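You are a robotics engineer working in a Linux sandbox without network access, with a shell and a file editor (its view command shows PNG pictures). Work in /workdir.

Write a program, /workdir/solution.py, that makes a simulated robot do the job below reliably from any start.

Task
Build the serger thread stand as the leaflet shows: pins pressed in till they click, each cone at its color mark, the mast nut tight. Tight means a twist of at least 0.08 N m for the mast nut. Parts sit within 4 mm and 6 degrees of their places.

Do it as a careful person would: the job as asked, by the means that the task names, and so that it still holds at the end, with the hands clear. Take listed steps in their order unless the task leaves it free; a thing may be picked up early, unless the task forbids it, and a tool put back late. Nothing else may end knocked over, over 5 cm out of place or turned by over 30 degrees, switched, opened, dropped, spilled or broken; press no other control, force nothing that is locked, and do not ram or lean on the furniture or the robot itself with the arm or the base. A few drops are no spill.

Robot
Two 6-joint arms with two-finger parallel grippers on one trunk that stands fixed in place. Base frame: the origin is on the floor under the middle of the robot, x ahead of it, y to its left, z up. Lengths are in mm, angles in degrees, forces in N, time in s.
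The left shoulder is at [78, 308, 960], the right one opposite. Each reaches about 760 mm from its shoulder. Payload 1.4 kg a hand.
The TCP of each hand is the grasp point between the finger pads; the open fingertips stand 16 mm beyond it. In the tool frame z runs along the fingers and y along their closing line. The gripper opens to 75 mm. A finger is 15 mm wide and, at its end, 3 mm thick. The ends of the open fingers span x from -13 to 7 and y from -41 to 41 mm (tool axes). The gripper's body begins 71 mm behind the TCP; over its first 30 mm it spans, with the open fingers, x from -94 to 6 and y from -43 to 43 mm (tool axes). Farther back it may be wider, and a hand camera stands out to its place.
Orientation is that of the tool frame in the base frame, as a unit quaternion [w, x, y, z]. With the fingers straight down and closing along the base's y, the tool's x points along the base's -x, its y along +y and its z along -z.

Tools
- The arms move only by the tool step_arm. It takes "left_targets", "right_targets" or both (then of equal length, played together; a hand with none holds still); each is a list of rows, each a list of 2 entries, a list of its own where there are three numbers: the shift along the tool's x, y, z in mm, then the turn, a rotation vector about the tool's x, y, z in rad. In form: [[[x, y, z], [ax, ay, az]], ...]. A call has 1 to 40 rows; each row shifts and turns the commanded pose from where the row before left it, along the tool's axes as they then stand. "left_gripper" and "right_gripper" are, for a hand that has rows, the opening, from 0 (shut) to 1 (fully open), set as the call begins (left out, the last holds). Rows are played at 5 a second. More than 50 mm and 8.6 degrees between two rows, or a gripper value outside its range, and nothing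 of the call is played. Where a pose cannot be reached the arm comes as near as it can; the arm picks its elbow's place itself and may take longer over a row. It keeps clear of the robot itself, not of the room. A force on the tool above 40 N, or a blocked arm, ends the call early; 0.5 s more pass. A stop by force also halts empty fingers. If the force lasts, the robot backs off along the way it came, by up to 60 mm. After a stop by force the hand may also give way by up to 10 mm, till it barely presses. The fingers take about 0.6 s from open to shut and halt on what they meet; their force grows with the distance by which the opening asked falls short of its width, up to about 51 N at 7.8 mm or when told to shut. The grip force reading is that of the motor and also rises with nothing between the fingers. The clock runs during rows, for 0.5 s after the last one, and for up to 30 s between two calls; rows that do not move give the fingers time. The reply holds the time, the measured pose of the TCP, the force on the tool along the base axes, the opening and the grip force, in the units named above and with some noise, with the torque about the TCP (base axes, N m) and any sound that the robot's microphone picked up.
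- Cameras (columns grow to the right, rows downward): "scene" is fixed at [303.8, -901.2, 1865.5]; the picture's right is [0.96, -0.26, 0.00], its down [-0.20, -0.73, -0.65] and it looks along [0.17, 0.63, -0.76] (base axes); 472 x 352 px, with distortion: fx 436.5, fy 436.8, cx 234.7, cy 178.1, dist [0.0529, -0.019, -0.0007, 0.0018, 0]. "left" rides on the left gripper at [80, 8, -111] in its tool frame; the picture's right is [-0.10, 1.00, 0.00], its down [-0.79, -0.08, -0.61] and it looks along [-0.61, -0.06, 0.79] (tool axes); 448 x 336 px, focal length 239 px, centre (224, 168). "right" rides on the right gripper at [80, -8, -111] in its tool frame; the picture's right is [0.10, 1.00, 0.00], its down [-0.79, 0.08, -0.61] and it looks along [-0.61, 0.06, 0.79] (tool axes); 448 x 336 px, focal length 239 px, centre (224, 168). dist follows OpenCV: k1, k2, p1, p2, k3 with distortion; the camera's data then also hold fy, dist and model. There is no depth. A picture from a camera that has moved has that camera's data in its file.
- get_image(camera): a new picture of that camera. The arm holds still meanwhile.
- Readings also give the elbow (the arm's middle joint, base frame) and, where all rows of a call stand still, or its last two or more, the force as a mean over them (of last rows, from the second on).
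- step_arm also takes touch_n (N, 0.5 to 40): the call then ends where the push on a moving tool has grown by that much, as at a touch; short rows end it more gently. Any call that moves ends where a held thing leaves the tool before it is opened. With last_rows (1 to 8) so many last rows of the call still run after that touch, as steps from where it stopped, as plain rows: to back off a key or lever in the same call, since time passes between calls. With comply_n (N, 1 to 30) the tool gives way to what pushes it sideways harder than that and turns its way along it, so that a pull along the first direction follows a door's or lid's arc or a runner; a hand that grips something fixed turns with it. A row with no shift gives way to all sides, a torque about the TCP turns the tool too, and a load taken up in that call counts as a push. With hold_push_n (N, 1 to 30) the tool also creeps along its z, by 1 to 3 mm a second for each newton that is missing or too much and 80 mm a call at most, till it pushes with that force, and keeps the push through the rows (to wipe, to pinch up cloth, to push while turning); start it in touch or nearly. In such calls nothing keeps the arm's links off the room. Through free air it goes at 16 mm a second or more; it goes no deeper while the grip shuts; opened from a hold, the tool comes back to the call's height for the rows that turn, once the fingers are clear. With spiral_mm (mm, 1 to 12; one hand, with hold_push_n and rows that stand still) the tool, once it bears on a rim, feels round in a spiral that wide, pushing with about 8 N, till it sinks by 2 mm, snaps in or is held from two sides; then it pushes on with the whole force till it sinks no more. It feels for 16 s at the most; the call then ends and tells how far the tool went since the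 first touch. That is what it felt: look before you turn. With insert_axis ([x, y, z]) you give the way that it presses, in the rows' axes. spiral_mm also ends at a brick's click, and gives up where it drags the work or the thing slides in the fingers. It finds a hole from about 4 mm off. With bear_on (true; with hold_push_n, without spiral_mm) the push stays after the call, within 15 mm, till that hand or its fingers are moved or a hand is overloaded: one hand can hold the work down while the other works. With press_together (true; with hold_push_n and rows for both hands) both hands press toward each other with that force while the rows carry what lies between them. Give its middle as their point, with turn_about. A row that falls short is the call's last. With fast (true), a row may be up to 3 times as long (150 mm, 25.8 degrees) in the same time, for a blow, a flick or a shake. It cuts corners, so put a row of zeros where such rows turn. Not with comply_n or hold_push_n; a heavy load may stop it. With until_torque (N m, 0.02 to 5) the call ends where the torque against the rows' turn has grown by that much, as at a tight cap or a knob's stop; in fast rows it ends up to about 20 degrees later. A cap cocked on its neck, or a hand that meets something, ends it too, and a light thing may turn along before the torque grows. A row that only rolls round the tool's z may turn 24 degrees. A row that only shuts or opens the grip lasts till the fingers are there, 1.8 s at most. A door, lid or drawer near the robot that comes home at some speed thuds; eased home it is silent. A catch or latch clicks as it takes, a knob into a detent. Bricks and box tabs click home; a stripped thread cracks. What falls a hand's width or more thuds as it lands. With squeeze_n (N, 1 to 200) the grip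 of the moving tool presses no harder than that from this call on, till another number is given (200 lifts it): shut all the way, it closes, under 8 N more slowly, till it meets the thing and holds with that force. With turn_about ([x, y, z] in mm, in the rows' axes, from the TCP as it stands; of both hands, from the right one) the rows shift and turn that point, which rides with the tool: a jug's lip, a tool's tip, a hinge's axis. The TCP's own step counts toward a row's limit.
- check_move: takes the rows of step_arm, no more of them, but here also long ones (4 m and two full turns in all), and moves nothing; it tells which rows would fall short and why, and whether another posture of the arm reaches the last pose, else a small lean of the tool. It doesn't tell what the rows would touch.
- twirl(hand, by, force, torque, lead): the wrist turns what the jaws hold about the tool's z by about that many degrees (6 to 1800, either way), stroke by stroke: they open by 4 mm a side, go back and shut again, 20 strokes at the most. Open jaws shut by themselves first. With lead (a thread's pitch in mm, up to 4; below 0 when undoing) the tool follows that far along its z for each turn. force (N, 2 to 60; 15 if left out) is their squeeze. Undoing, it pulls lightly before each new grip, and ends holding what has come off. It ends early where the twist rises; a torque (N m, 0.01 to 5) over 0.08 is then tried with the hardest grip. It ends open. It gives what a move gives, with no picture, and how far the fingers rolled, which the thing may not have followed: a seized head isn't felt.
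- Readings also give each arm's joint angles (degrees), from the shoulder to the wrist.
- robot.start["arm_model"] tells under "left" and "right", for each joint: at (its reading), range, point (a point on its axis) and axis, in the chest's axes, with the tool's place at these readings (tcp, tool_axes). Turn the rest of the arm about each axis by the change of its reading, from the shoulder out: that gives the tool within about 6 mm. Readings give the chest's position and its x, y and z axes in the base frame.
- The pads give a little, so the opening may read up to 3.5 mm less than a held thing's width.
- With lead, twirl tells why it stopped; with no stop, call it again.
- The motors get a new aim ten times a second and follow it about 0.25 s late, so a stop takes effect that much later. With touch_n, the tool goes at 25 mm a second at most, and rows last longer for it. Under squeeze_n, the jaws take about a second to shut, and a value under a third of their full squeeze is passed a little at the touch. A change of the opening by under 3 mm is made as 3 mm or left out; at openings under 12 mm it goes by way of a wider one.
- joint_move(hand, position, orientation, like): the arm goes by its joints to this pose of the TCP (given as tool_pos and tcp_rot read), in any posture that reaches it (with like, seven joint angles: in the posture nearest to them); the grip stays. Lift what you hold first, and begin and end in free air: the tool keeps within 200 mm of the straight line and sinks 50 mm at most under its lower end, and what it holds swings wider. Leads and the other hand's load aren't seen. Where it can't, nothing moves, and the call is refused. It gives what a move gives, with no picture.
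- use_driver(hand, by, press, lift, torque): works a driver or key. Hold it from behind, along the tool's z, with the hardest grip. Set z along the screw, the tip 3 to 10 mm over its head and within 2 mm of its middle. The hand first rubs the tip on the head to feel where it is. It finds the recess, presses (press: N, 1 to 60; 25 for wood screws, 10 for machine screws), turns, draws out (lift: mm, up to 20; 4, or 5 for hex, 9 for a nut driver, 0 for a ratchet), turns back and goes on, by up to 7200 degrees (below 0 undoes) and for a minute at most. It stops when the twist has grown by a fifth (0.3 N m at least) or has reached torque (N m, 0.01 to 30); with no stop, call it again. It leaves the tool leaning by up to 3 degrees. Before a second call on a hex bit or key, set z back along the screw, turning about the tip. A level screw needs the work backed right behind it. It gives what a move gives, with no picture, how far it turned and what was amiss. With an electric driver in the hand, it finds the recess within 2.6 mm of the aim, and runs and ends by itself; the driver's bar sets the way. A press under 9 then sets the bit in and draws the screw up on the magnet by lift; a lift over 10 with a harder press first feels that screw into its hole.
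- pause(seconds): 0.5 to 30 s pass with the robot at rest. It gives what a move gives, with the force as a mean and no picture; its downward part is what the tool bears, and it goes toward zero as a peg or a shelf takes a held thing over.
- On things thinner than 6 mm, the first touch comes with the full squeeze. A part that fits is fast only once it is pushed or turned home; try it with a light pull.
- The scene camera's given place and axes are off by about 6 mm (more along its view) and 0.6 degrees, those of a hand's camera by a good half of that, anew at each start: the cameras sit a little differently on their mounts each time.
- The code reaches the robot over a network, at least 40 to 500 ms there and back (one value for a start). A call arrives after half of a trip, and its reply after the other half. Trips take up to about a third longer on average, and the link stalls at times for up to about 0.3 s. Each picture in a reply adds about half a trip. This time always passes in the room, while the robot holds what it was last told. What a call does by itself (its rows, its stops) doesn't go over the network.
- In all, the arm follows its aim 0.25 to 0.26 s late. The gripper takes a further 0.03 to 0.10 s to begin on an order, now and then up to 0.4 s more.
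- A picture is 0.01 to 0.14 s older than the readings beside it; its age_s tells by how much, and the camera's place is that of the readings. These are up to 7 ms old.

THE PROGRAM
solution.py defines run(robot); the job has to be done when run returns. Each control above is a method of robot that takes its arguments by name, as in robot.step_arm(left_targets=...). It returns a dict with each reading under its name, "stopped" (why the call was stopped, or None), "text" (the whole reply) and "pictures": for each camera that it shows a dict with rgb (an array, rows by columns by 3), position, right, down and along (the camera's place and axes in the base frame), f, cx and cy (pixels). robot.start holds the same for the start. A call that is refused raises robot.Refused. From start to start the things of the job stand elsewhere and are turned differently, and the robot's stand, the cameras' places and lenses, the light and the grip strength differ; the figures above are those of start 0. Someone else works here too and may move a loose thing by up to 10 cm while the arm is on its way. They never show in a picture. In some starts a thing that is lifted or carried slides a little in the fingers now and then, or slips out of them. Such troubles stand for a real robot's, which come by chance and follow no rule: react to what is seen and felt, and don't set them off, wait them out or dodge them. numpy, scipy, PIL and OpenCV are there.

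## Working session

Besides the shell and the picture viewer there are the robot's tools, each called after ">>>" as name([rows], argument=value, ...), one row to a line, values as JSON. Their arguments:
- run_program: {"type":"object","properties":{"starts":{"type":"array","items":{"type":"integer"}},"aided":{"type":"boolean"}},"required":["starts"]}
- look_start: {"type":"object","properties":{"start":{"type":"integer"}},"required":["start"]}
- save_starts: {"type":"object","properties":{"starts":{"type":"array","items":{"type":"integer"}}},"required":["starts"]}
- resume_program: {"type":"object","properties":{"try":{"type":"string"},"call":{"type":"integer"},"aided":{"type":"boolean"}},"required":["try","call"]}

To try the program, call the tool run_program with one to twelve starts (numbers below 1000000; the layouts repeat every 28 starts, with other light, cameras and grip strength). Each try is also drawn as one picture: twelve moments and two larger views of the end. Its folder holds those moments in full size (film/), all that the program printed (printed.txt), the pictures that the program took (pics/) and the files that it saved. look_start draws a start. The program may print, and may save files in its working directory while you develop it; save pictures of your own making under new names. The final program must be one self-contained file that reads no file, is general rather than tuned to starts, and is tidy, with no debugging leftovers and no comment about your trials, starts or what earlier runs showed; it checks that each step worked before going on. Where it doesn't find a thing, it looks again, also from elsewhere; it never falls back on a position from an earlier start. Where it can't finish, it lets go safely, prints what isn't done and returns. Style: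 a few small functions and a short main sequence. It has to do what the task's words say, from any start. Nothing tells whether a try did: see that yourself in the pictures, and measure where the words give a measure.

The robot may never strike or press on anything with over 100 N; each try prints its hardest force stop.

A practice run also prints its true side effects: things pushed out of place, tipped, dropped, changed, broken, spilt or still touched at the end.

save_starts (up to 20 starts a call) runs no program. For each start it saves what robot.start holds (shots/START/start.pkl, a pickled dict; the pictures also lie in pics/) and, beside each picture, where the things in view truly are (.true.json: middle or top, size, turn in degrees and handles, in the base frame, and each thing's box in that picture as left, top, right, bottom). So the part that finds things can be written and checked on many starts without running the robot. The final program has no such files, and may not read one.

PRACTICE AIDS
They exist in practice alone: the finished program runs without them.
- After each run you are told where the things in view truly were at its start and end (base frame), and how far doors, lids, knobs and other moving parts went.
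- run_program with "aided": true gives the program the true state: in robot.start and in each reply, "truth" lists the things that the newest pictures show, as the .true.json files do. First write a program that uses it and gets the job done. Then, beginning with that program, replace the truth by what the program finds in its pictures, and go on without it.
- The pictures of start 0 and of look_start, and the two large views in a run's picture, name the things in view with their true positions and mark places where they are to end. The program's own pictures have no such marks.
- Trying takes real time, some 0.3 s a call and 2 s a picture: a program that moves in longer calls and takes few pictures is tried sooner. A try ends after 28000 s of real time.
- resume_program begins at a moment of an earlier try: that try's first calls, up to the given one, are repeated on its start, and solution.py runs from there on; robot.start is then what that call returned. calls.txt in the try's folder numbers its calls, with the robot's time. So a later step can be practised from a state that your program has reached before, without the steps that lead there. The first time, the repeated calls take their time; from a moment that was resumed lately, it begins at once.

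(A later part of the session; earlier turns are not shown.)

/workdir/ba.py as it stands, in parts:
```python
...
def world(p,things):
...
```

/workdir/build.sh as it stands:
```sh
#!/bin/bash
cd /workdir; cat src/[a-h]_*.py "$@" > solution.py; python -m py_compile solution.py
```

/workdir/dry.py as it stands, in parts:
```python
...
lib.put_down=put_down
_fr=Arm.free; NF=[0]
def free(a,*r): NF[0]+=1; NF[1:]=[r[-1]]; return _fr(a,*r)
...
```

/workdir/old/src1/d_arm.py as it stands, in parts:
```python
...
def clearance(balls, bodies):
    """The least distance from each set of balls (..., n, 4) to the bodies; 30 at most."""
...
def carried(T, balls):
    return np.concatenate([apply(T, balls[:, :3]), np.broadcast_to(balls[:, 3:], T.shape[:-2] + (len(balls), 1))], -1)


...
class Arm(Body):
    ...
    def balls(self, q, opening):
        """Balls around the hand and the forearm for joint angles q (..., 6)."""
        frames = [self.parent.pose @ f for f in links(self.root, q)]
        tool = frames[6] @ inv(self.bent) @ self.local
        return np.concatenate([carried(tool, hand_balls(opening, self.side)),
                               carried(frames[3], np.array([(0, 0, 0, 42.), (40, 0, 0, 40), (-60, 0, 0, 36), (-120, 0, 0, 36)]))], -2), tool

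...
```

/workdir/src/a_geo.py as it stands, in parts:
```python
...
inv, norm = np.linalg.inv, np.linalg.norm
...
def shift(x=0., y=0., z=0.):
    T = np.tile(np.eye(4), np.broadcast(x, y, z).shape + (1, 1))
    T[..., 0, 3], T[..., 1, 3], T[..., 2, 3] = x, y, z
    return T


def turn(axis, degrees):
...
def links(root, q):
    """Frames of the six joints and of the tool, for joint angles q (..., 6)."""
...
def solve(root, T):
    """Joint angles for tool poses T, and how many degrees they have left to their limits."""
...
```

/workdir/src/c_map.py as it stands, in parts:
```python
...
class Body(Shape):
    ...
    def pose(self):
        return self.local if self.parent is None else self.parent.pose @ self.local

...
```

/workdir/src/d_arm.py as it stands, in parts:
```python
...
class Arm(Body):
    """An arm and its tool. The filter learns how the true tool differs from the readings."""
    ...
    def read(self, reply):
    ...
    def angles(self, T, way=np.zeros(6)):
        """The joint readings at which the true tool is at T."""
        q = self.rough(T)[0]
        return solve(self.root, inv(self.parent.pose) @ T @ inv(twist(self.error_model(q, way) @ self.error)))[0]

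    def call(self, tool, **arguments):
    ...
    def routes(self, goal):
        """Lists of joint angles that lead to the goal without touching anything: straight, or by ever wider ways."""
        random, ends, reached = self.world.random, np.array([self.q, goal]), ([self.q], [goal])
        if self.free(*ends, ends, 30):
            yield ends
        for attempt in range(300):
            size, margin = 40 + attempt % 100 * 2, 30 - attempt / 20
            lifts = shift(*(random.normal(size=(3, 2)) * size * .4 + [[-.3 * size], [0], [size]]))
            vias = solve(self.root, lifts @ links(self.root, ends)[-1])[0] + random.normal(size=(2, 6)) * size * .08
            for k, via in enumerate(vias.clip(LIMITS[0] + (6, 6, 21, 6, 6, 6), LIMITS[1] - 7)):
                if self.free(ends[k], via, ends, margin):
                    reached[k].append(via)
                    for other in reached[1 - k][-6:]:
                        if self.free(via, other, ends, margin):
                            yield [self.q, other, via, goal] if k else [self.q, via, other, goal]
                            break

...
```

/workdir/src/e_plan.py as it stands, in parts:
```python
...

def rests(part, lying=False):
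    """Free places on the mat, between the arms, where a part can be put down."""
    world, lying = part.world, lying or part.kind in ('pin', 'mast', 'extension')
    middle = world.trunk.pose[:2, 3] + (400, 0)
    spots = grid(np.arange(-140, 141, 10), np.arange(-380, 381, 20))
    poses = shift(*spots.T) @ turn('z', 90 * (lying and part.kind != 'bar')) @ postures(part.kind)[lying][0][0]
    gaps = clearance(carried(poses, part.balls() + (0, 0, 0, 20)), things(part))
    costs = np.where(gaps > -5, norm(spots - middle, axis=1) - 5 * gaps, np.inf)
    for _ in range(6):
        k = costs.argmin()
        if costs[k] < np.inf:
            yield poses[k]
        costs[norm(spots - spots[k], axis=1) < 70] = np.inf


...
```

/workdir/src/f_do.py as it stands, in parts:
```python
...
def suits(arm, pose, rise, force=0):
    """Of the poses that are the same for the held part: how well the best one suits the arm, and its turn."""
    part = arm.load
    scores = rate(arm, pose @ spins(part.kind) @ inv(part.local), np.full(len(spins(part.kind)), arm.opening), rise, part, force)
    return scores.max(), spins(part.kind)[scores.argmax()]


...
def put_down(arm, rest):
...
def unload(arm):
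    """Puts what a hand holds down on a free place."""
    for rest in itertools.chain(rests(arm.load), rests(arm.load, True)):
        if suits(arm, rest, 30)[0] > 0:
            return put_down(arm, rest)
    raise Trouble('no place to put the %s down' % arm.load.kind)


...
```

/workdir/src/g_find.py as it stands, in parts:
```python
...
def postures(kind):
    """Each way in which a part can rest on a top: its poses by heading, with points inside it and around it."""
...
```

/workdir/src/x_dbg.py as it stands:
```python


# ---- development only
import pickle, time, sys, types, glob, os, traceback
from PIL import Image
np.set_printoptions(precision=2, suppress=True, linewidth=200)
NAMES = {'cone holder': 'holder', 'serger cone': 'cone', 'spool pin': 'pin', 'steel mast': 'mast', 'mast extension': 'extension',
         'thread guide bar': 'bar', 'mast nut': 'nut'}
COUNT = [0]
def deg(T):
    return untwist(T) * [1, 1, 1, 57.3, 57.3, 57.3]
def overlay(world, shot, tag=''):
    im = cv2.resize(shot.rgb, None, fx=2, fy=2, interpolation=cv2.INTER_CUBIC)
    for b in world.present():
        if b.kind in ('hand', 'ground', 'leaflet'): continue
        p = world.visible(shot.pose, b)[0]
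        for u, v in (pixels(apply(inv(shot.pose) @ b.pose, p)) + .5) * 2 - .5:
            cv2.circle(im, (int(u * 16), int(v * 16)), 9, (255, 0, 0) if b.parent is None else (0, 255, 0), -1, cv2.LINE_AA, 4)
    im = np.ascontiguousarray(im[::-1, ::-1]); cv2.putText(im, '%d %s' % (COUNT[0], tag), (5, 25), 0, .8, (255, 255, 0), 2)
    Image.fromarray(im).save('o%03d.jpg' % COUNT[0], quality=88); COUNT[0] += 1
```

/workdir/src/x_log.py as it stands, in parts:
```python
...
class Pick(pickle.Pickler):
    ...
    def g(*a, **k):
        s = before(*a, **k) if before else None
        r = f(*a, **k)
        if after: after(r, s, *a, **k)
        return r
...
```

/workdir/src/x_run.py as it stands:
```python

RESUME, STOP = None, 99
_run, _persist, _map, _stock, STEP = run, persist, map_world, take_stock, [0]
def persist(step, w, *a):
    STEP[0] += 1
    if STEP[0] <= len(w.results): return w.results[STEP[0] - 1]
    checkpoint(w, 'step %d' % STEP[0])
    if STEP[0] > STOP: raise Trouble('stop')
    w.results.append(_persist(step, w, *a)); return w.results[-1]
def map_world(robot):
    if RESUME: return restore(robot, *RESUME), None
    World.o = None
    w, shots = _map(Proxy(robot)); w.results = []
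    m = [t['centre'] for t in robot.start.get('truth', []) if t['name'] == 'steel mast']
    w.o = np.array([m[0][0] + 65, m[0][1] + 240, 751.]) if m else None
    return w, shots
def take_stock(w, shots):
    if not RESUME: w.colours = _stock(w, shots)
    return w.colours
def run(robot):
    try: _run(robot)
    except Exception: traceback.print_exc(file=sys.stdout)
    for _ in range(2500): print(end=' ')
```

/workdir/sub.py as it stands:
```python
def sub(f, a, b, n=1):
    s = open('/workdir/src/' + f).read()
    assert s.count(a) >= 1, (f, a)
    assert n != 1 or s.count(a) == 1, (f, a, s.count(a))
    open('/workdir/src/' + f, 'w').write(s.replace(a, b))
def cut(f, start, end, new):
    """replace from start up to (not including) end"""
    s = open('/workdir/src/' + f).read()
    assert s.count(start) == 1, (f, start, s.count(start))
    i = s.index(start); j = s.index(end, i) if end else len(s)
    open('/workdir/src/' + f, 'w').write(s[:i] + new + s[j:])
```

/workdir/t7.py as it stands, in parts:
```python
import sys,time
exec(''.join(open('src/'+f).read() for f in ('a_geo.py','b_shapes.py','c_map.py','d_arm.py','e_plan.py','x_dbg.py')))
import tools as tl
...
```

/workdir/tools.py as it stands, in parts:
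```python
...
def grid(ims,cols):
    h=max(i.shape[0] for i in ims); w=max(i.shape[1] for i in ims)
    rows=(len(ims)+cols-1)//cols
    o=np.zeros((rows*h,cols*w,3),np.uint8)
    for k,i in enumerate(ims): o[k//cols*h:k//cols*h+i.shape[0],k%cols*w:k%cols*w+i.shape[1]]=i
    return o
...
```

```bash
cd /workdir && export OMP_NUM_THREADS=1 OPENBLAS_NUM_THREADS=1
python - <<'E'
from sub import *
cut('d_arm.py',"            size, margin = 40 + attempt % 100 * 2, 30 - attempt / 20","            for k, via in enumerate(vias","""            size, margin, back = 40 + attempt % 100 * 2, 30 - attempt / 20, attempt % 3 / 2
            lifts = shift(*size * (random.normal(size=(2, 3)) * .4 + np.array([-.3, 0, 1]) * (1 - back)).T)
            vias = solve(self.root, lifts @ links(self.root, ends)[-1] @ shift(z=-size * back))[0]
            vias += random.normal(size=(2, 6)) * size * .08
""")
cut('e_plan.py',"def rests(part, lying=False):","    gaps = clearance(carried(poses, part.balls()","""def rests(part, heading=None):
    \"\"\"Free places on the mat, between the arms, where a part can be put down: with a heading, on its side.\"\"\"
    middle, spots = part.world.trunk.pose[:2, 3] + (400, 0), grid(np.arange(-140, 141, 10), np.arange(-380, 381, 20))
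    lying = heading is not None or part.kind in ('pin', 'mast', 'extension')
    poses = shift(*spots.T) @ turn('z', 90 * (lying and part.kind != 'bar') + (heading or 0)) @ postures(part.kind)[lying][0][0]
""")
sub('f_do.py',"""    for rest in itertools.chain(rests(arm.load), rests(arm.load, True)):
        if suits(arm, rest, 30)[0] > 0:
            return put_down(arm, rest)
""","""    for heading in None, 0, 180, 45, -45, 135, -135, 90, -90:
        for rest in rests(arm.load, heading):
            if suits(arm, rest, 30)[0] > 0:
                return put_down(arm, rest)
""")
s=open('dry.py').read()
s=s.replace("_fr=Arm.free;","""_sz=lib.seize
def seize(g,p):
    _sz(g,p); ok=next(([h] for h in (None,0,180,45,-45,135,-135,90,-90) for r in rests(p,h) if suits(g.arm,r,30)[0]>0),'NOREST')
    if ok!=[None]: OUT.append(str(ok))
lib.seize=seize
_fr=Arm.free;""")
open('dry.py','w').write(s)
E
cat > src/x_settle.py <<'E'

_settle = Arm.settle
def settle(arm, T, within=1.):
    def show(tag): print('      settle', tag, 'mm', (inv(T) @ arm.pose)[:3, 3], 'miss', arm.angles(T, arm.way) - arm.q, 'cmd-q', solve(arm.root, arm.aim)[0] - arm.q if arm.aim is not None else None, 'way', arm.way.round(1))
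    def play(qs): Arm.play(arm, qs); show('.')
    show('0'); arm.play = play
    try: _settle(arm, T, within)
    finally: del arm.play
    arm.call('pause', seconds=1); show('p')
Arm.settle = settle
STOP = 3
E
./build.sh src/x_dbg.py src/x_log.py src/x_run.py src/x_settle.py; (python dry.py 15 3 > r0.txt 2>&1 &  python dry.py 6 7 > r1.txt 2>&1; wait); cat r0.txt r1.txt
```

```text
15 16 67s p98 NOREST p98 NOREST p86 NOREST p98 NOREST h95 h69 h93 h96 R h97 c97 c90 c97 c37> [180] m84 NOREST !246/25 e81 NOREST b36> NOREST v1 c44 n64 v1 t90/-0.6
3 16 58s p98 NOREST p100 NOREST p95 NOREST p99 NOREST h97 h94 h94 h62 !322/24 c99 c94 c99 c61> [0] m91 NOREST !302/24 e91 NOREST b39> NOREST v1 c44 n72 v1 t105/-0.7
6 16 66s p98 NOREST p98 NOREST p86 NOREST p98 NOREST h95 h71 h94 h95 R h97 c96 c98 c98 c39> [0] m84 NOREST e81 NOREST b36> NOREST v1 c44 n67 v1 t90/-0.6
7 16 63s p99 NOREST p100 NOREST p97 NOREST p99 NOREST h94 h82 h93 h78 R h97 !465/22 c98 c98 c96 c55> [180] !335/24 R c99 m88 NOREST !288/24 e86 NOREST b37> NOREST v1 c44 n58 v1 t105/-0.8
```

>>> run_program(starts=[136], aided=true)

```text
start 136: the program ran to its end; ended at 267 s after 155 calls; force stops 0; side effects: none; picture: runs/036_start136/film.png
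truly, at the start (base frame, mm): cone holder middle [530.0, -225.0, 768.0], turned -90.0 degrees; serger cone middle [718.0, 368.0, 792.0], turned 63.0 degrees; cone holder middle [489.0, -330.0, 768.0], turned 16.0 degrees; serger cone middle [525.0, 375.0, 803.0], turned -90.0 degrees; cone holder middle [618.0, -198.0, 768.0], turned -78.0 degrees; serger cone middle [596.0, 283.0, 803.0], turned -89.0 degrees; cone holder middle [676.0, -307.0, 768.0], turned 45.0 degrees; serger cone middle [525.0, 283.0, 803.0], turned -90.0 degrees; steel mast middle [450.0, -210.0, 806.0], turned -90.0 degrees; mast extension middle [450.0, -270.0, 807.0], turned -90.0 degrees; thread guide bar middle [407.0, -30.0, 757.0], turned -64.0 degrees; spool pin middle [445.0, 395.0, 799.0], turned -90.0 degrees; spool pin middle [445.0, 349.0, 799.0], turned -90.0 degrees; spool pin middle [445.0, 303.0, 799.0], turned -90.0 degrees; mast nut middle [422.0, -427.0, 748.0], turned 74.0 degrees; thread stand project board middle [515.0, 30.0, 754.0], turned -90.0 degrees
truly, at the end (base frame, mm): cone holder middle [530.0, -225.0, 768.0], turned -90.0 degrees; serger cone middle [718.0, 368.0, 792.0], turned 63.0 degrees; cone holder middle [489.0, -330.0, 768.0], turned 16.0 degrees; serger cone middle [525.0, 375.0, 803.0], turned -90.0 degrees; cone holder middle [618.0, -198.0, 768.0], turned -78.0 degrees; serger cone middle [596.0, 283.0, 803.0], turned -89.0 degrees; cone holder middle [676.0, -307.0, 768.0], turned 46.0 degrees; serger cone middle [525.0, 283.0, 803.0], turned -90.0 degrees; steel mast middle [450.0, -210.0, 806.0], turned -90.0 degrees; mast extension middle [450.0, -270.0, 807.0], turned -90.0 degrees; thread guide bar middle [407.0, -30.0, 757.0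], turned -63.0 degrees; spool pin middle [560.0, 86.0, 807.0], turned -135.0 degrees; spool pin middle [445.0, 349.0, 799.0], turned -90.0 degrees; spool pin middle [560.0, -26.0, 807.0], turned -120.0 degrees; spool pin middle [560.0, -108.0, 807.0], turned 180.0 degrees; mast nut middle [422.0, -427.0, 748.0], turned 74.0 degrees
```

```bash
cd /workdir && grep -E "settle|seized" runs/036_start136/printed.txt | sed 's/  */ /g; s/settle//' | cut -c1-170; python brief.py 036
```

```text
  0 mm [ 0.52 -0.14 0.6 ] miss [ 0.09 -0.25 0.23 -0.28 -0.14 -0.03] cmd-q [-0.07 0.16 -0.1 -0.6 0.07 -0.01] way [-1. 1. -1. -1. 1. -0.3]
  p mm [-0.16 -0.27 1.38] miss [ 0.04 -0.36 0.17 0.15 0.01 -0.04] cmd-q [-0.13 0.05 -0.16 -0.18 0.22 -0.02] way [-0.7 1. -0.7 -1. 0.3 -0.3]
  0 mm [ 0.79 -1.11 0.52] miss [ 0.13 -0.15 0.03 -0.05 0.06 0.05] cmd-q [-0.01 0.26 -0.3 -0.37 -0.01 0.03] way [-0.7 1. -1. -1. -0.8 -0.7]
  . mm [-1.63 0.72 0.25] miss [ 0.05 -0.03 0.1 0.23 -0.33 -0.09] cmd-q [ 0.2 -0.33 -0.2 -0.14 -0.06 -0.05] way [-0.1 0.4 -1. -1. 1. 0. ]
  . mm [ 1.46 -0.44 -0.44] miss [-0.07 0.11 -0.2 -0.09 0.31 -0.04] cmd-q [ 0.08 -0.22 0.08 0.19 -0.06 -0.22] way [ 0.8 -0.3 0.5 0.6 -1. -0.2]
  . mm [0.69 0.21 0.03] miss [ 0.02 0.06 -0.26 0.28 -0.16 0.17] cmd-q [-0.08 0.21 -0.54 0.14 0.09 -0.06] way [ 0.1 -0.1 0.8 -1. 1. -1. ]
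  p mm [ 0.63 -0.05 -0.05] miss [-0. 0.08 -0.25 0.25 0.01 0.07] cmd-q [-0.11 0.22 -0.53 0.11 0.26 -0.15] way [ 0.3 -0.1 0.7 -0.9 0.2 -0.5]
  0 mm [ 0.6 -0.1 -0.1] miss [ 0.13 0.13 -0.36 0.42 -0.27 0.06] cmd-q [-0.11 0.22 -0.53 0.11 0.26 -0.15] way [ 0.3 -0.1 0.7 -0.9 0.2 -0.5]
  p mm [ 0.6 -0.1 -0.1] miss [ 0.13 0.13 -0.36 0.42 -0.27 0.06] cmd-q [-0.11 0.22 -0.53 0.11 0.26 -0.15] way [ 0.3 -0.1 0.7 -0.9 0.2 -0.5]
 seized pin width 10.9 of 11.4 miss [-1.12 -0.05 -0.42 -0.2 -0.29 0.05]
  0 mm [3.18 1.05 0.55] miss [-0.1 -0.14 -0.11 -0.42 -0.11 -0.08] cmd-q [-0.18 0.28 0.23 -0.71 0.15 -0.1 ] way [ 1. 1. 1. -1. 0.8 1. ]
  . mm [-0.53 -2.37 0.54] miss [ 0.31 -0.1 0.03 0.18 0.01 0.33] cmd-q [-0.03 -0.37 -0.23 -0.53 -0.12 -0.02] way [-1. 0.8 0.3 -1. 0.2 -1. ]
  . mm [-2.89 -0.5 -2.81] miss [ 0.02 0.59 -0.03 0.15 0.14 -0.09] cmd-q [ 0.16 -0.29 -0.26 0.04 0.02 0.15] way [ 0.8 -1. 0.6 -0.9 -0.4 1. ]
  . mm [-0.24 0.62 -1.12] miss [-0.01 0.19 0.02 -0.18 -0.19 0.01] cmd-q [ 0.14 0.46 -0.24 0.25 0.06 -0.1 ] way [1. 1. 0.4 0.8 1. 0.5]
  p mm [-0.3 0.71 -1.2 ] miss [-0.03 0.2 0.04 -0.2 -0.18 -0.01] cmd-q [ 0.13 0.47 -0.23 0.22 0.07 -0.11] way [1. 1. 0.3 0.9 1. 0.6]
  0 mm [0.72 0.48 0.25] miss [ 0.02 -0.01 -0.11 0.04 -0.21 0.04] cmd-q [-0.01 0.4 -0.02 -0.28 -0.15 0.18] way [ 1. 1. 0.3 -1. 0.9 0.8]
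  p mm [0.96 0.37 1.23] miss [ 0.04 -0.16 -0.16 0.24 -0.2 -0.05] cmd-q [ 0.01 0.25 -0.07 -0.08 -0.13 0.09] way [ 0.9 1. 0.5 -1. 0.8 1. ]
  0 mm [ 0.81 -0.14 1.27] miss [ 0.11 -0.21 -0.06 0.16 -0.22 0.02] cmd-q [ 0.01 0.25 -0.07 -0.08 -0.13 0.09] way [ 0.9 1. 0.5 -1. 0.8 1. ]
  . mm [-1.32 -0.84 -0.25] miss [ 0.01 -0.15 0.45 -0.35 0.29 -0.09] cmd-q [ 0.04 -0.45 0. -0.01 -0.11 0.01] way [ 1. 0.7 -1. 1. -1. 1. ]
  . mm [-2.39 0.25 -1.3 ] miss [-0.09 0.38 -0.17 0.47 0.14 -0.07] cmd-q [-0.04 -0.54 0.32 0.04 0.36 -0.3 ] way [ 1. -1. 1. -1. -0.3 0.8]
  . mm [ 0.38 1.18 -1.01] miss [-0.01 0.09 0.14 -0.45 -0.4 0.11] cmd-q [-0.26 0.1 -0.03 0. 0.17 -0.41] way [ 0.4 0.5 -0.6 1. 1. -0.1]
  p mm [ 0.4 0.37 -0.91] miss [ 0.12 0.07 0.13 -0.43 -0.45 0.16] cmd-q [-0.08 0.09 -0.04 0.03 0.12 -0.36] way [-0.5 0.5 -0.5 0.9 1. -0.4]
 seized pin width 10.5 of 11.4 miss [-0.04 0.27 -0.91 -0.28 0.12 -0.06]
  0 mm [-0.4 -1.33 -1.1 ] miss [ 0.09 0.35 -0.55 0.35 0.11 0.04] cmd-q [ 0.08 0.76 -0.88 0.67 -0.03 0.04] way [ 1. 1. -1. 1. -1. 1.]
  . mm [-0.82 -0.27 0.39] miss [ 0.05 -0.1 0.18 0.09 -0.16 0.04] cmd-q [ 0.13 0.65 -0.7 0.76 0.12 0.07] way [ 1. 1. -1. 1. 0.3 1. ]
  p mm [-0.44 -0.34 0.53] miss [ 0.06 -0.11 0.1 0.18 -0.18 0.05] cmd-q [ 0.15 0.65 -0.79 0.85 0.1 0.09] way [ 0.9 1. -0.6 0.6 0.4 0.9]
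  0 mm [-0.96 0.23 0. ] miss [-0.05 -0.11 0.39 -0.26 0.09 0.11] cmd-q [ 0.18 0.28 0.04 0.06 -0.15 0.16] way [ 1. 1. -1. 1. -1. 0.8]
  p mm [-1.12 0.43 -0.09] miss [-0.04 -0.06 0.31 -0.18 -0.02 0.08] cmd-q [ 0.21 0.33 -0.04 0.14 -0.26 0.12] way [ 0.9 0.8 -0.6 0.6 -0.4 1. ]
  0 mm [-1.2 -0.45 -0.19] miss [ 0.05 -0.01 0.19 -0.04 -0.06 0.02] cmd-q [ 0.21 0.33 -0.04 0.14 -0.26 0.12] way [ 0.9 0.8 -0.6 0.6 -0.4 1. ]
  p mm [-1.2 -0.45 -0.19] miss [ 0.05 -0.01 0.19 -0.04 -0.06 0.02] cmd-q [ 0.21 0.33 -0.04 0.14 -0.26 0.12] way [ 0.9 0.8 -0.6 0.6 -0.4 1. ]
 seized pin width 10.9 of 11.4 miss [-1.43 -0.48 0.14 0.05 -0.11 0.12]
== runs/036_start136
 pin 0.93 l w11:
   [o12] settle 0 mm [ 0.52 -0.14  0.6 ] miss [ 0.09 -0.25  0.23 -0.28 -0.14 -0.03] cmd-q [-0.07  0.16 -0.1  -0.6   0.0
   [o12] settle p mm [-0.16 -0.27  1.38] miss [ 0.04 -0.36  0.17  0.15  0.01 -0.04] cmd-q [-0.13  0.05 -0.16 -0.18  0.2
   [o13] settle 0 mm [ 0.79 -1.11  0.52] miss [ 0.13 -0.15  0.03 -0.05  0.06  0.05] cmd-q [-0.01  0.26 -0.3  -0.37 -0.0
   [o13] settle . mm [-1.63  0.72  0.25] miss [ 0.05 -0.03  0.1   0.23 -0.33 -0.09] cmd-q [ 0.2  -0.33 -0.2  -0.14 -0.0
   [o13] settle . mm [ 1.46 -0.44 -0.44] miss [-0.07  0.11 -0.2  -0.09  0.31 -0.04] cmd-q [ 0.08 -0.22  0.08  0.19 -0.0
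   [o13] settle . mm [0.69 0.21 0.03] miss [ 0.02  0.06 -0.26  0.28 -0.16  0.17] cmd-q [-0.08  0.21 -0.54  0.14  0.09 -
   [o13] settle p mm [ 0.63 -0.05 -0.05] miss [-0.    0.08 -0.25  0.25  0.01  0.07] cmd-q [-0.11  0.22 -0.53  0.11  0.2
   [o14] settle 0 mm [ 0.6 -0.1 -0.1] miss [ 0.13  0.13 -0.36  0.42 -0.27  0.06] cmd-q [-0.11  0.22 -0.53  0.11  0.26 -
   [o14] settle p mm [ 0.6 -0.1 -0.1] miss [ 0.13  0.13 -0.36  0.42 -0.27  0.06] cmd-q [-0.11  0.22 -0.53  0.11  0.26 - o14 7@6 10@6 SNAP 15@1
 pin 0.98 l w11:
   [o20] settle 0 mm [3.18 1.05 0.55] miss [-0.1  -0.14 -0.11 -0.42 -0.11 -0.08] cmd-q [-0.18  0.28  0.23 -0.71  0.15 -
   [o20] settle . mm [-0.53 -2.37  0.54] miss [ 0.31 -0.1   0.03  0.18  0.01  0.33] cmd-q [-0.03 -0.37 -0.23 -0.53 -0.1
   [o20] settle . mm [-2.89 -0.5  -2.81] miss [ 0.02  0.59 -0.03  0.15  0.14 -0.09] cmd-q [ 0.16 -0.29 -0.26  0.04  0.0
   [o20] settle . mm [-0.24  0.62 -1.12] miss [-0.01  0.19  0.02 -0.18 -0.19  0.01] cmd-q [ 0.14  0.46 -0.24  0.25  0.0
   [o20] settle p mm [-0.3   0.71 -1.2 ] miss [-0.03  0.2   0.04 -0.2  -0.18 -0.01] cmd-q [ 0.13  0.47 -0.23  0.22  0.0
   [o21] settle 0 mm [0.72 0.48 0.25] miss [ 0.02 -0.01 -0.11  0.04 -0.21  0.04] cmd-q [-0.01  0.4  -0.02 -0.28 -0.15  
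   [o21] settle p mm [0.96 0.37 1.23] miss [ 0.04 -0.16 -0.16  0.24 -0.2  -0.05] cmd-q [ 0.01  0.25 -0.07 -0.08 -0.13  
   [o22] settle 0 mm [ 0.81 -0.14  1.27] miss [ 0.11 -0.21 -0.06  0.16 -0.22  0.02] cmd-q [ 0.01  0.25 -0.07 -0.08 -0.1
   [o22] settle . mm [-1.32 -0.84 -0.25] miss [ 0.01 -0.15  0.45 -0.35  0.29 -0.09] cmd-q [ 0.04 -0.45  0.   -0.01 -0.1
   [o22] settle . mm [-2.39  0.25 -1.3 ] miss [-0.09  0.38 -0.17  0.47  0.14 -0.07] cmd-q [-0.04 -0.54  0.32  0.04  0.3
   [o22] settle . mm [ 0.38  1.18 -1.01] miss [-0.01  0.09  0.14 -0.45 -0.4   0.11] cmd-q [-0.26  0.1  -0.03  0.    0.1
   [o22] settle p mm [ 0.4   0.37 -0.91] miss [ 0.12  0.07  0.13 -0.43 -0.45  0.16] cmd-q [-0.08  0.09 -0.04  0.03  0.1 o22 7@6 10@4 SNAP 15@-0
 pin 0.80 r w11:
   [o28] settle 0 mm [-0.4  -1.33 -1.1 ] miss [ 0.09  0.35 -0.55  0.35  0.11  0.04] cmd-q [ 0.08  0.76 -0.88  0.67 -0.0
   [o28] settle . mm [-0.82 -0.27  0.39] miss [ 0.05 -0.1   0.18  0.09 -0.16  0.04] cmd-q [ 0.13  0.65 -0.7   0.76  0.1
   [o28] settle p mm [-0.44 -0.34  0.53] miss [ 0.06 -0.11  0.1   0.18 -0.18  0.05] cmd-q [ 0.15  0.65 -0.79  0.85  0.1
   [o29] settle 0 mm [-0.96  0.23  0.  ] miss [-0.05 -0.11  0.39 -0.26  0.09  0.11] cmd-q [ 0.18  0.28  0.04  0.06 -0.1
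   [o29] settle p mm [-1.12  0.43 -0.09] miss [-0.04 -0.06  0.31 -0.18 -0.02  0.08] cmd-q [ 0.21  0.33 -0.04  0.14 -0.2
   [o30] settle 0 mm [-1.2  -0.45 -0.19] miss [ 0.05 -0.01  0.19 -0.04 -0.06  0.02] cmd-q [ 0.21  0.33 -0.04  0.14 -0.2
   [o30] settle p mm [-1.2  -0.45 -0.19] miss [ 0.05 -0.01  0.19 -0.04 -0.06  0.02] cmd-q [ 0.21  0.33 -0.04  0.14 -0.2 o30 7@6 10@5 SNAP 15@1
   [o34] Gave up: stop. Not in place or not tight: pin, mast, extension, cone, cone, cone, cone, bar, holder, holder, h
```

```bash
cd /workdir && ls && wc -l src/*.py && cat src/d_arm.py
```

```text
__pycache__
ba.py
brief.py
build.sh
crop.py
dry.py
dry0.txt
dry1.txt
err.py
err2.py
errs.pkl
fba.py
fit_113_0.pkl
fit_113_1.pkl
fit_116_0.pkl
fit_118_1.pkl
fit_122_0.pkl
fit_122_1.pkl
fit_127_0.pkl
fit_127_1.pkl
fit_128_0.pkl
fit_132_0.pkl
fit_132_1.pkl
kin.py
lib.py
model0.py
mont.py
old
ov.py
par.json
pics
poses.pkl
r0.txt
r1.txt
rep.py
runs
shots
solution.py
src
start0
stats.py
sub.py
t1.py
t10.py
t11.py
t12.py
t13.py
t14.py
t15.py
t16.py
t17.py
t18.py
t19.py
t2.py
t20.py
t21.py
t22.py
t23.py
t24.py
t25.py
t26.py
t27.py
t28.py
t29.py
t3.py
t30.py
t31.py
t32.py
t33.py
t34.py
t35.py
t36.py
t37.py
t38.py
t39.py
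t4.py
t40.py
t41.py
t42.py
t5.py
t6.py
t7.py
t8.py
t9.py
tools.py
v
vis.py
   94 src/a_geo.py
  132 src/b_shapes.py
  274 src/c_map.py
  263 src/d_arm.py
  148 src/e_plan.py
  341 src/f_do.py
  275 src/g_find.py
  107 src/h_main.py
   27 src/x_chk.py
   20 src/x_dbg.py
   43 src/x_exp.py
   72 src/x_log.py
    9 src/x_only.py
   23 src/x_run.py
   11 src/x_settle.py
    8 src/x_short.py
   29 src/x_survey.py
 1876 total


# ---------------------------------------------------------------- arms

LAG = np.array([.17, .4, .35, .3, .22, .18])  # degrees by which friction holds each joint back
GIVE = np.degrees(1 / np.array([80, 80, 80, 10, 10, 10])) + .07  # degrees by which a joint yields to 1 N m
TRIM = 4.2  # the most degrees that are added to a joint's command to bring it to its place
ERRORS = np.r_[2, 2, 2, .01, .01, .045, .7, .7, .6, 3, 2.4, .06, .06, .06, .35, .35, 3, 3, 3, 8, .12,
               .08, .06, .08, .1, .1, .1]  # the usual sizes of those in Arm.error_model
FOREARM = np.array([(0, 0, 0, 42.), (40, 0, 0, 40), (-60, 0, 0, 36), (-120, 0, 0, 36)])


class Trouble(Exception):
    """A step did not work."""


def between(a, b, mm=40., degrees=7.):
    """Poses along the straight way from a to b, without a."""
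    v = untwist(inv(a) @ b)
    n = int(max(norm(v[:3]) / mm, np.degrees(norm(v[3:])) / degrees)) + 1
    return [a @ twist(v * k / n) for k in range(1, n + 1)]


def as_rows(poses):
    steps = [untwist(inv(a) @ b) for a, b in zip(poses, poses[1:])]
    return [[step[:3].tolist(), step[3:].tolist()] for step in steps]


class Arm(Body):
    """An arm and its tool. The filter learns how the true tool differs from the readings."""

    def __init__(self, world, robot, trunk, name):
        self.robot, self.name, self.side = robot, name, 1 if name == 'left' else -1
        self.root = shift(60, 300 * self.side, 960)
        super().__init__(world, 'hand', shift(), np.diag(ERRORS ** 2), trunk)
        self.error, self.located = 0 * ERRORS, False
        self.q, self.way, self.load, self.span, self.opening = None, np.zeros(6), None, 0, None
        along, right = unit(np.array([-80, -8. * self.side, 104])), unit(np.array([-8. * self.side, 80, 0]))
        mount = shift(80, 8 * self.side, -111)
        mount[:3, :3] = np.c_[right, np.cross(along, right), along]
        self.camera = Body(world, 'camera', mount, adjoint(inv(mount)) @ spread((3.5, 2.5, 4), .06)
                           @ adjoint(inv(mount)).T + spread(0, .2), self)
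        self.read(robot.start)
        self.aim, self.last, self.trim, self.lead = None, self.q, np.zeros(6), np.zeros(6)

    def read(self, reply):
        w, x, y, z = reply[self.name + '_tcp_rot']
        self.reading = twist(np.r_[reply[self.name + '_tool_pos'], Rotation.from_quat([x, y, z, w]).as_rotvec()])
        self.force, self.joints = np.array(reply[self.name + '_contact_force']), reply[self.name + '_joint angles']
        self.torque, q = reply[self.name + '_wrist_torque'], solve(self.root, self.reading)[0]
        if self.q is not None:
            self.way = (self.way + (q - self.q) / .2).clip(-1, 1)
            keep, cov = np.ones(len(self.world.cov)), self.world.cov
            last = np.arange(self.slot.stop - 6, self.slot.stop)
            keep[last] = np.exp(-norm(q - self.q) / 3)
            cov *= np.outer(keep, keep)
            cov[last, last] += (1 - keep[last] ** 2) * ERRORS[-6:] ** 2
            self.error *= keep[self.slot]
        self.q, self.features = q, self.error_model(q, self.way)
        self.nudge(0)
        opening = reply[self.name + '_opening']
        if self.opening is None or abs(opening - self.opening) > .5:
            self.opening = opening
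            Shape.__init__(self, hand(opening))

    def error_model(self, q, way):
        """The tool's twist for each error: its seat, joint offsets, sag, the shoulder's place, the reach at full stretch,
        the first joint's play, jitter. The wrist's offsets leave the fingertips in place while they point down."""
        *frames, tool = links(self.root, q)
        places, axes = joint_axes(frames)
        J = np.radians(np.c_[np.cross(axes, tool[:3, 3] - places) @ tool[:3, :3], axes @ tool[:3, :3]].T)
        masses = [((places[1] + places[2]) / 2, 1, 1), ((places[2] + places[3]) / 2, 1, 2), (places[3], .4, 2),
                  (places[4], .4, 3), ((places[5] + tool[:3, 3]) / 2, .7, 5)]
        loads = [sum(m * np.cross(c - places[i], (0, 0, -.0098)) @ axes[i] for c, m, j in masses if j >= i) for i in range(6)]
        slides = np.vstack([tool[:3, :3].T, np.zeros((3, 3))])
        wrist = J[:, 3:5] + slides @ [(4.6, 0), (0, -1), (-.6, 0)]
        stretch = slides @ frames[0][:3, 0] * np.exp(-((q[2] - LIMITS[0, 2]) / 50) ** 2)
        return np.c_[np.eye(6), J[:, :3], wrist, (J * loads)[:, :5], slides, stretch, J[:, 0] * way[0], J]

    def levers(self, q, point):
        """The joint torques (N m) with which the arm pushes a point of the board down with 1 N."""
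        places, axes = joint_axes(links(self.parent.pose @ self.root, q))
        return (axes * np.cross(point - places, (0, 0, -.001))).sum(-1)

    def effect(self):
        return self.features

    def nudge(self, step):
        self.error = self.error + step
        self.local = self.reading @ twist(self.features @ self.error)

    def rough(self, T):
        """Joint angles and their room for tool poses on the board, with the error as it is now."""
        return solve(self.root, inv(self.parent.pose) @ T @ inv(self.local) @ self.reading)

    def angles(self, T, way=np.zeros(6)):
        """The joint readings at which the true tool is at T."""
        q = self.rough(T)[0]
        return solve(self.root, inv(self.parent.pose) @ T @ inv(twist(self.error_model(q, way) @ self.error)))[0]

    def call(self, tool, **arguments):
        try:
            reply = getattr(self.robot, tool)(**arguments)
        except self.robot.Refused as refusal:
            self.aim = None
            raise Trouble('the %s arm refused: %s' % (self.name, refusal))
        for arm in self.world.arms:
            arm.read(reply)
        return reply

    def step(self, rows, **options):
        """Plays rows. After a stop, or a row that falls short, the commanded pose is no longer known."""
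        reply = self.call('step_arm', **{self.name + '_targets': rows}, **options)
        if reply['stopped'] or self.has_dropped():
            self.aim = None
            raise Trouble('the %s arm was stopped: %s' % (self.name, reply['stopped'] or 'its hand is empty'))
        if 'short' in reply['text'] or 'commanded pose' in reply['text']:
            self.aim = None
        return reply['text']

    def has_dropped(self):
        return self.load and self.opening < self.span / 2

    def sync(self):
        """Makes the commanded pose known."""
        if self.aim is None:
            aim = self.reading
            x, y, z, w = Rotation.from_matrix(aim[:3, :3]).as_quat()
            self.call('joint_move', hand=self.name, position=aim[:3, 3].tolist(), orientation=[w, x, y, z], like=self.joints)
            self.aim = aim

    def play(self, qs, **options):
        """Commands these joint angles one after the other; returns the replies' text."""
        self.sync()
        poses = [self.aim]
        for q in qs:
            poses += between(poses[-1], links(self.root, q)[-1])
        rows, self.aim = as_rows(poses), poses[-1]
        return ' '.join(self.step(rows[k:k + 40], **options) for k in range(0, len(rows), 40))

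    def follow(self, poses, force=0., point=(0, 0, 0), **options):
        """Takes the tool through these poses, pushing a point down with this force and easing off at the end. The
        joints are soft and stick, so each is led by its friction and by what it will yield."""
        qs, commands = [self.angles(T, self.lead) for T in poses], []
        qs += qs[-1:] * (4 if force else 0)
        for q, push in zip(qs, np.interp(range(len(qs)), (-1, 3, len(qs) - 5, len(qs) - 2), (0, force, force, 0))):
            self.lead, self.last = (self.lead + (q - self.last) / .15).clip(-1, 1), q
            commands.append(q + self.trim + LAG * self.lead + GIVE * push * self.levers(q, np.array(point)))
        return self.play(commands, **options)

    def line(self, T, mm=12.):
        self.last = self.q
        self.follow(between(self.pose, T, mm))

    def settle(self, T, within=1.):
        for _ in range(3):
            if norm((T - self.pose)[:3, 3]) < within:
                break
            self.sync()
            miss = self.angles(T, self.way) - self.q
            way = np.where(abs(miss) > .06, np.sign(miss), self.way)
            self.play([solve(self.root, self.aim)[0] + miss + .7 * LAG * (way - self.way)])

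    def approach(self, T, point, within=.9):
        """Brings a point of the tool down to its place. Each joint comes from the same side every time, so that its
        friction repeats and the error that is left can be trimmed away."""
        down = self.angles(T) - self.angles(shift(z=7) @ T)
        self.lead = np.where(down > -.1, 1., -1.)
        self.last, run = self.angles(T, self.lead), self.lead * np.maximum(abs(down), .5)
        for _ in range(3):
            self.play(self.last + self.trim + np.outer((-1, -1, 1, 1, 1), self.lead * LAG) - np.outer((1, 1, .6, .25, 0), run))
            self.trim = (self.trim + .55 * (self.last - self.q)).clip(-TRIM, TRIM)
            if norm((apply(T, [point]) - apply(self.pose, [point]))[0] * (1, 1, .3)) < within:
                break

    def grip(self, opening, squeeze=200):
        self.step(as_rows([shift()] * 4), squeeze_n=squeeze, **{self.name + '_gripper': min(float(opening) / 75, 1)})

    def outline(self, q, opening):
        """Balls around the hand, the forearm and the load for joint angles q (..., 6), and the tool's poses."""
        frames = links(self.parent.pose @ self.root, q)
        tool = frames[6] @ inv(self.reading) @ self.local
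        return np.concatenate([carried(tool, hand_balls(opening, self.side)), carried(frames[3], FOREARM)], -2), tool

    def obstacles(self, *ignored):
        return [b for b in self.world.present() if b is not self and b.parent is not self and b not in ignored]

    def free(self, a, b, ends, margin):
        """Whether the joints can go straight from a to b with this margin, or near a route's ends with theirs."""
        balls, tool = self.outline(np.vstack([ends, np.linspace(a, b, int(abs(b - a).max() / 2.5) + 2)]), self.opening)
        if self.load:
            balls = np.concatenate([balls, carried(tool @ self.load.local, self.load.balls())], -2)
        away = norm(tool[:, None, :3, 3] - tool[:2, :3, 3], axis=2)
        return all((gaps > (gaps[:2] + .15 * away).min(1).clip(None, margin) - .5).all()
                   for gaps in (body.gaps(balls) for body in self.obstacles()))

    def routes(self, goal):
        """Lists of joint angles that lead to the goal without touching anything: straight, or by ever wider ways."""
        random, ends, reached = self.world.random, np.array([self.q, goal]), ([self.q], [goal])
        if self.free(*ends, ends, 30):
            yield ends
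        for attempt in range(300):
            size, margin, back = 40 + attempt % 100 * 2, 30 - attempt / 20, attempt % 3 / 2
            lifts = shift(*size * (random.normal(size=(2, 3)) * .4 + np.array([-.3, 0, 1]) * (1 - back)).T)
            vias = solve(self.root, lifts @ links(self.root, ends)[-1] @ shift(z=-size * back))[0]
            vias += random.normal(size=(2, 6)) * size * .08
            for k, via in enumerate(vias.clip(LIMITS[0] + (6, 6, 21, 6, 6, 6), LIMITS[1] - 7)):
                if self.free(ends[k], via, ends, margin):
                    reached[k].append(via)
                    for other in reached[1 - k][-6:]:
                        if self.free(via, other, ends, margin):
                            yield [self.q, other, via, goal] if k else [self.q, via, other, goal]
                            break

    def travel(self, T):
        """Goes to a pose, resting at each corner, by a route that the robot itself finds in reach."""
        self.sync()
        for stops in itertools.islice(self.routes(self.angles(T)), 6):
            legs = [np.linspace(a, b, int(abs(b - a).max() / 4.5) + 2) for a, b in zip(stops, stops[1:])]
            qs = np.vstack([leg[np.r_[1:len(leg), -1, -1]] for leg in legs])[:-2]
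            qs[-1] += LAG * (stops[-1] - stops[-2]).clip(-1, 1)
            samples = links(self.root, qs[::-1 - len(qs) // 40][::-1])[-1]
            if 'short' not in self.robot.check_move(**{self.name + '_targets': as_rows([self.aim, *samples])})['text']:
                return self.play(qs)
        raise Trouble('no free way for the %s arm' % self.name)

    def park(self):
        T = self.parent.pose @ shift(290, 450 * self.side, 1000) @ turn('y', -15) @ DOWN
        if norm((T - self.pose)[:3, 3]) > 30:
            self.travel(T)

    def snap(self):
        return Shot(self.robot.get_image(camera=self.name)['pictures'][self.name]['rgb'])

    def forget(self):
        """Forgets what has been learnt of the arm's errors, all but where the tool is now."""
        self.error = ERRORS * (np.linalg.pinv(self.features * ERRORS) @ self.features @ self.error)
        self.put(self.pose, np.diag(ERRORS ** 2), self.parent)

    def take_in(self, shot, loose=()):
        """Fits a picture to the map, and keeps the best of several tries if it fits badly. The later tries seek the
        arm's error afresh, and have to fit far better. If none fits, the map stays as it was."""
        world, loose = self.world, list(loose)
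        anchors = [b for b in world.fixed + world.parts if b.known and b not in loose]
        best, before = -10, world.state()
        kept = before
        for afresh in [False] * 2 * self.located + [True] * 4:
            world.restore(before)
            if afresh:
                self.forget()
            fitting, seen = world.update(shot, self.camera, anchors, loose)
            proof = fitting - .45 * seen - 70 * afresh
            if proof > best:
                best, kept = proof, world.state()
                if fitting > .6 * seen - 20:
                    break
        world.restore(kept)
        if kept is not before:
            self.located, shot.pose, shot.hands = True, self.camera.pose, [arm.frozen() for arm in world.arms]

    @property
    def other(self):
        return self.world.arms[self.side > 0]
```

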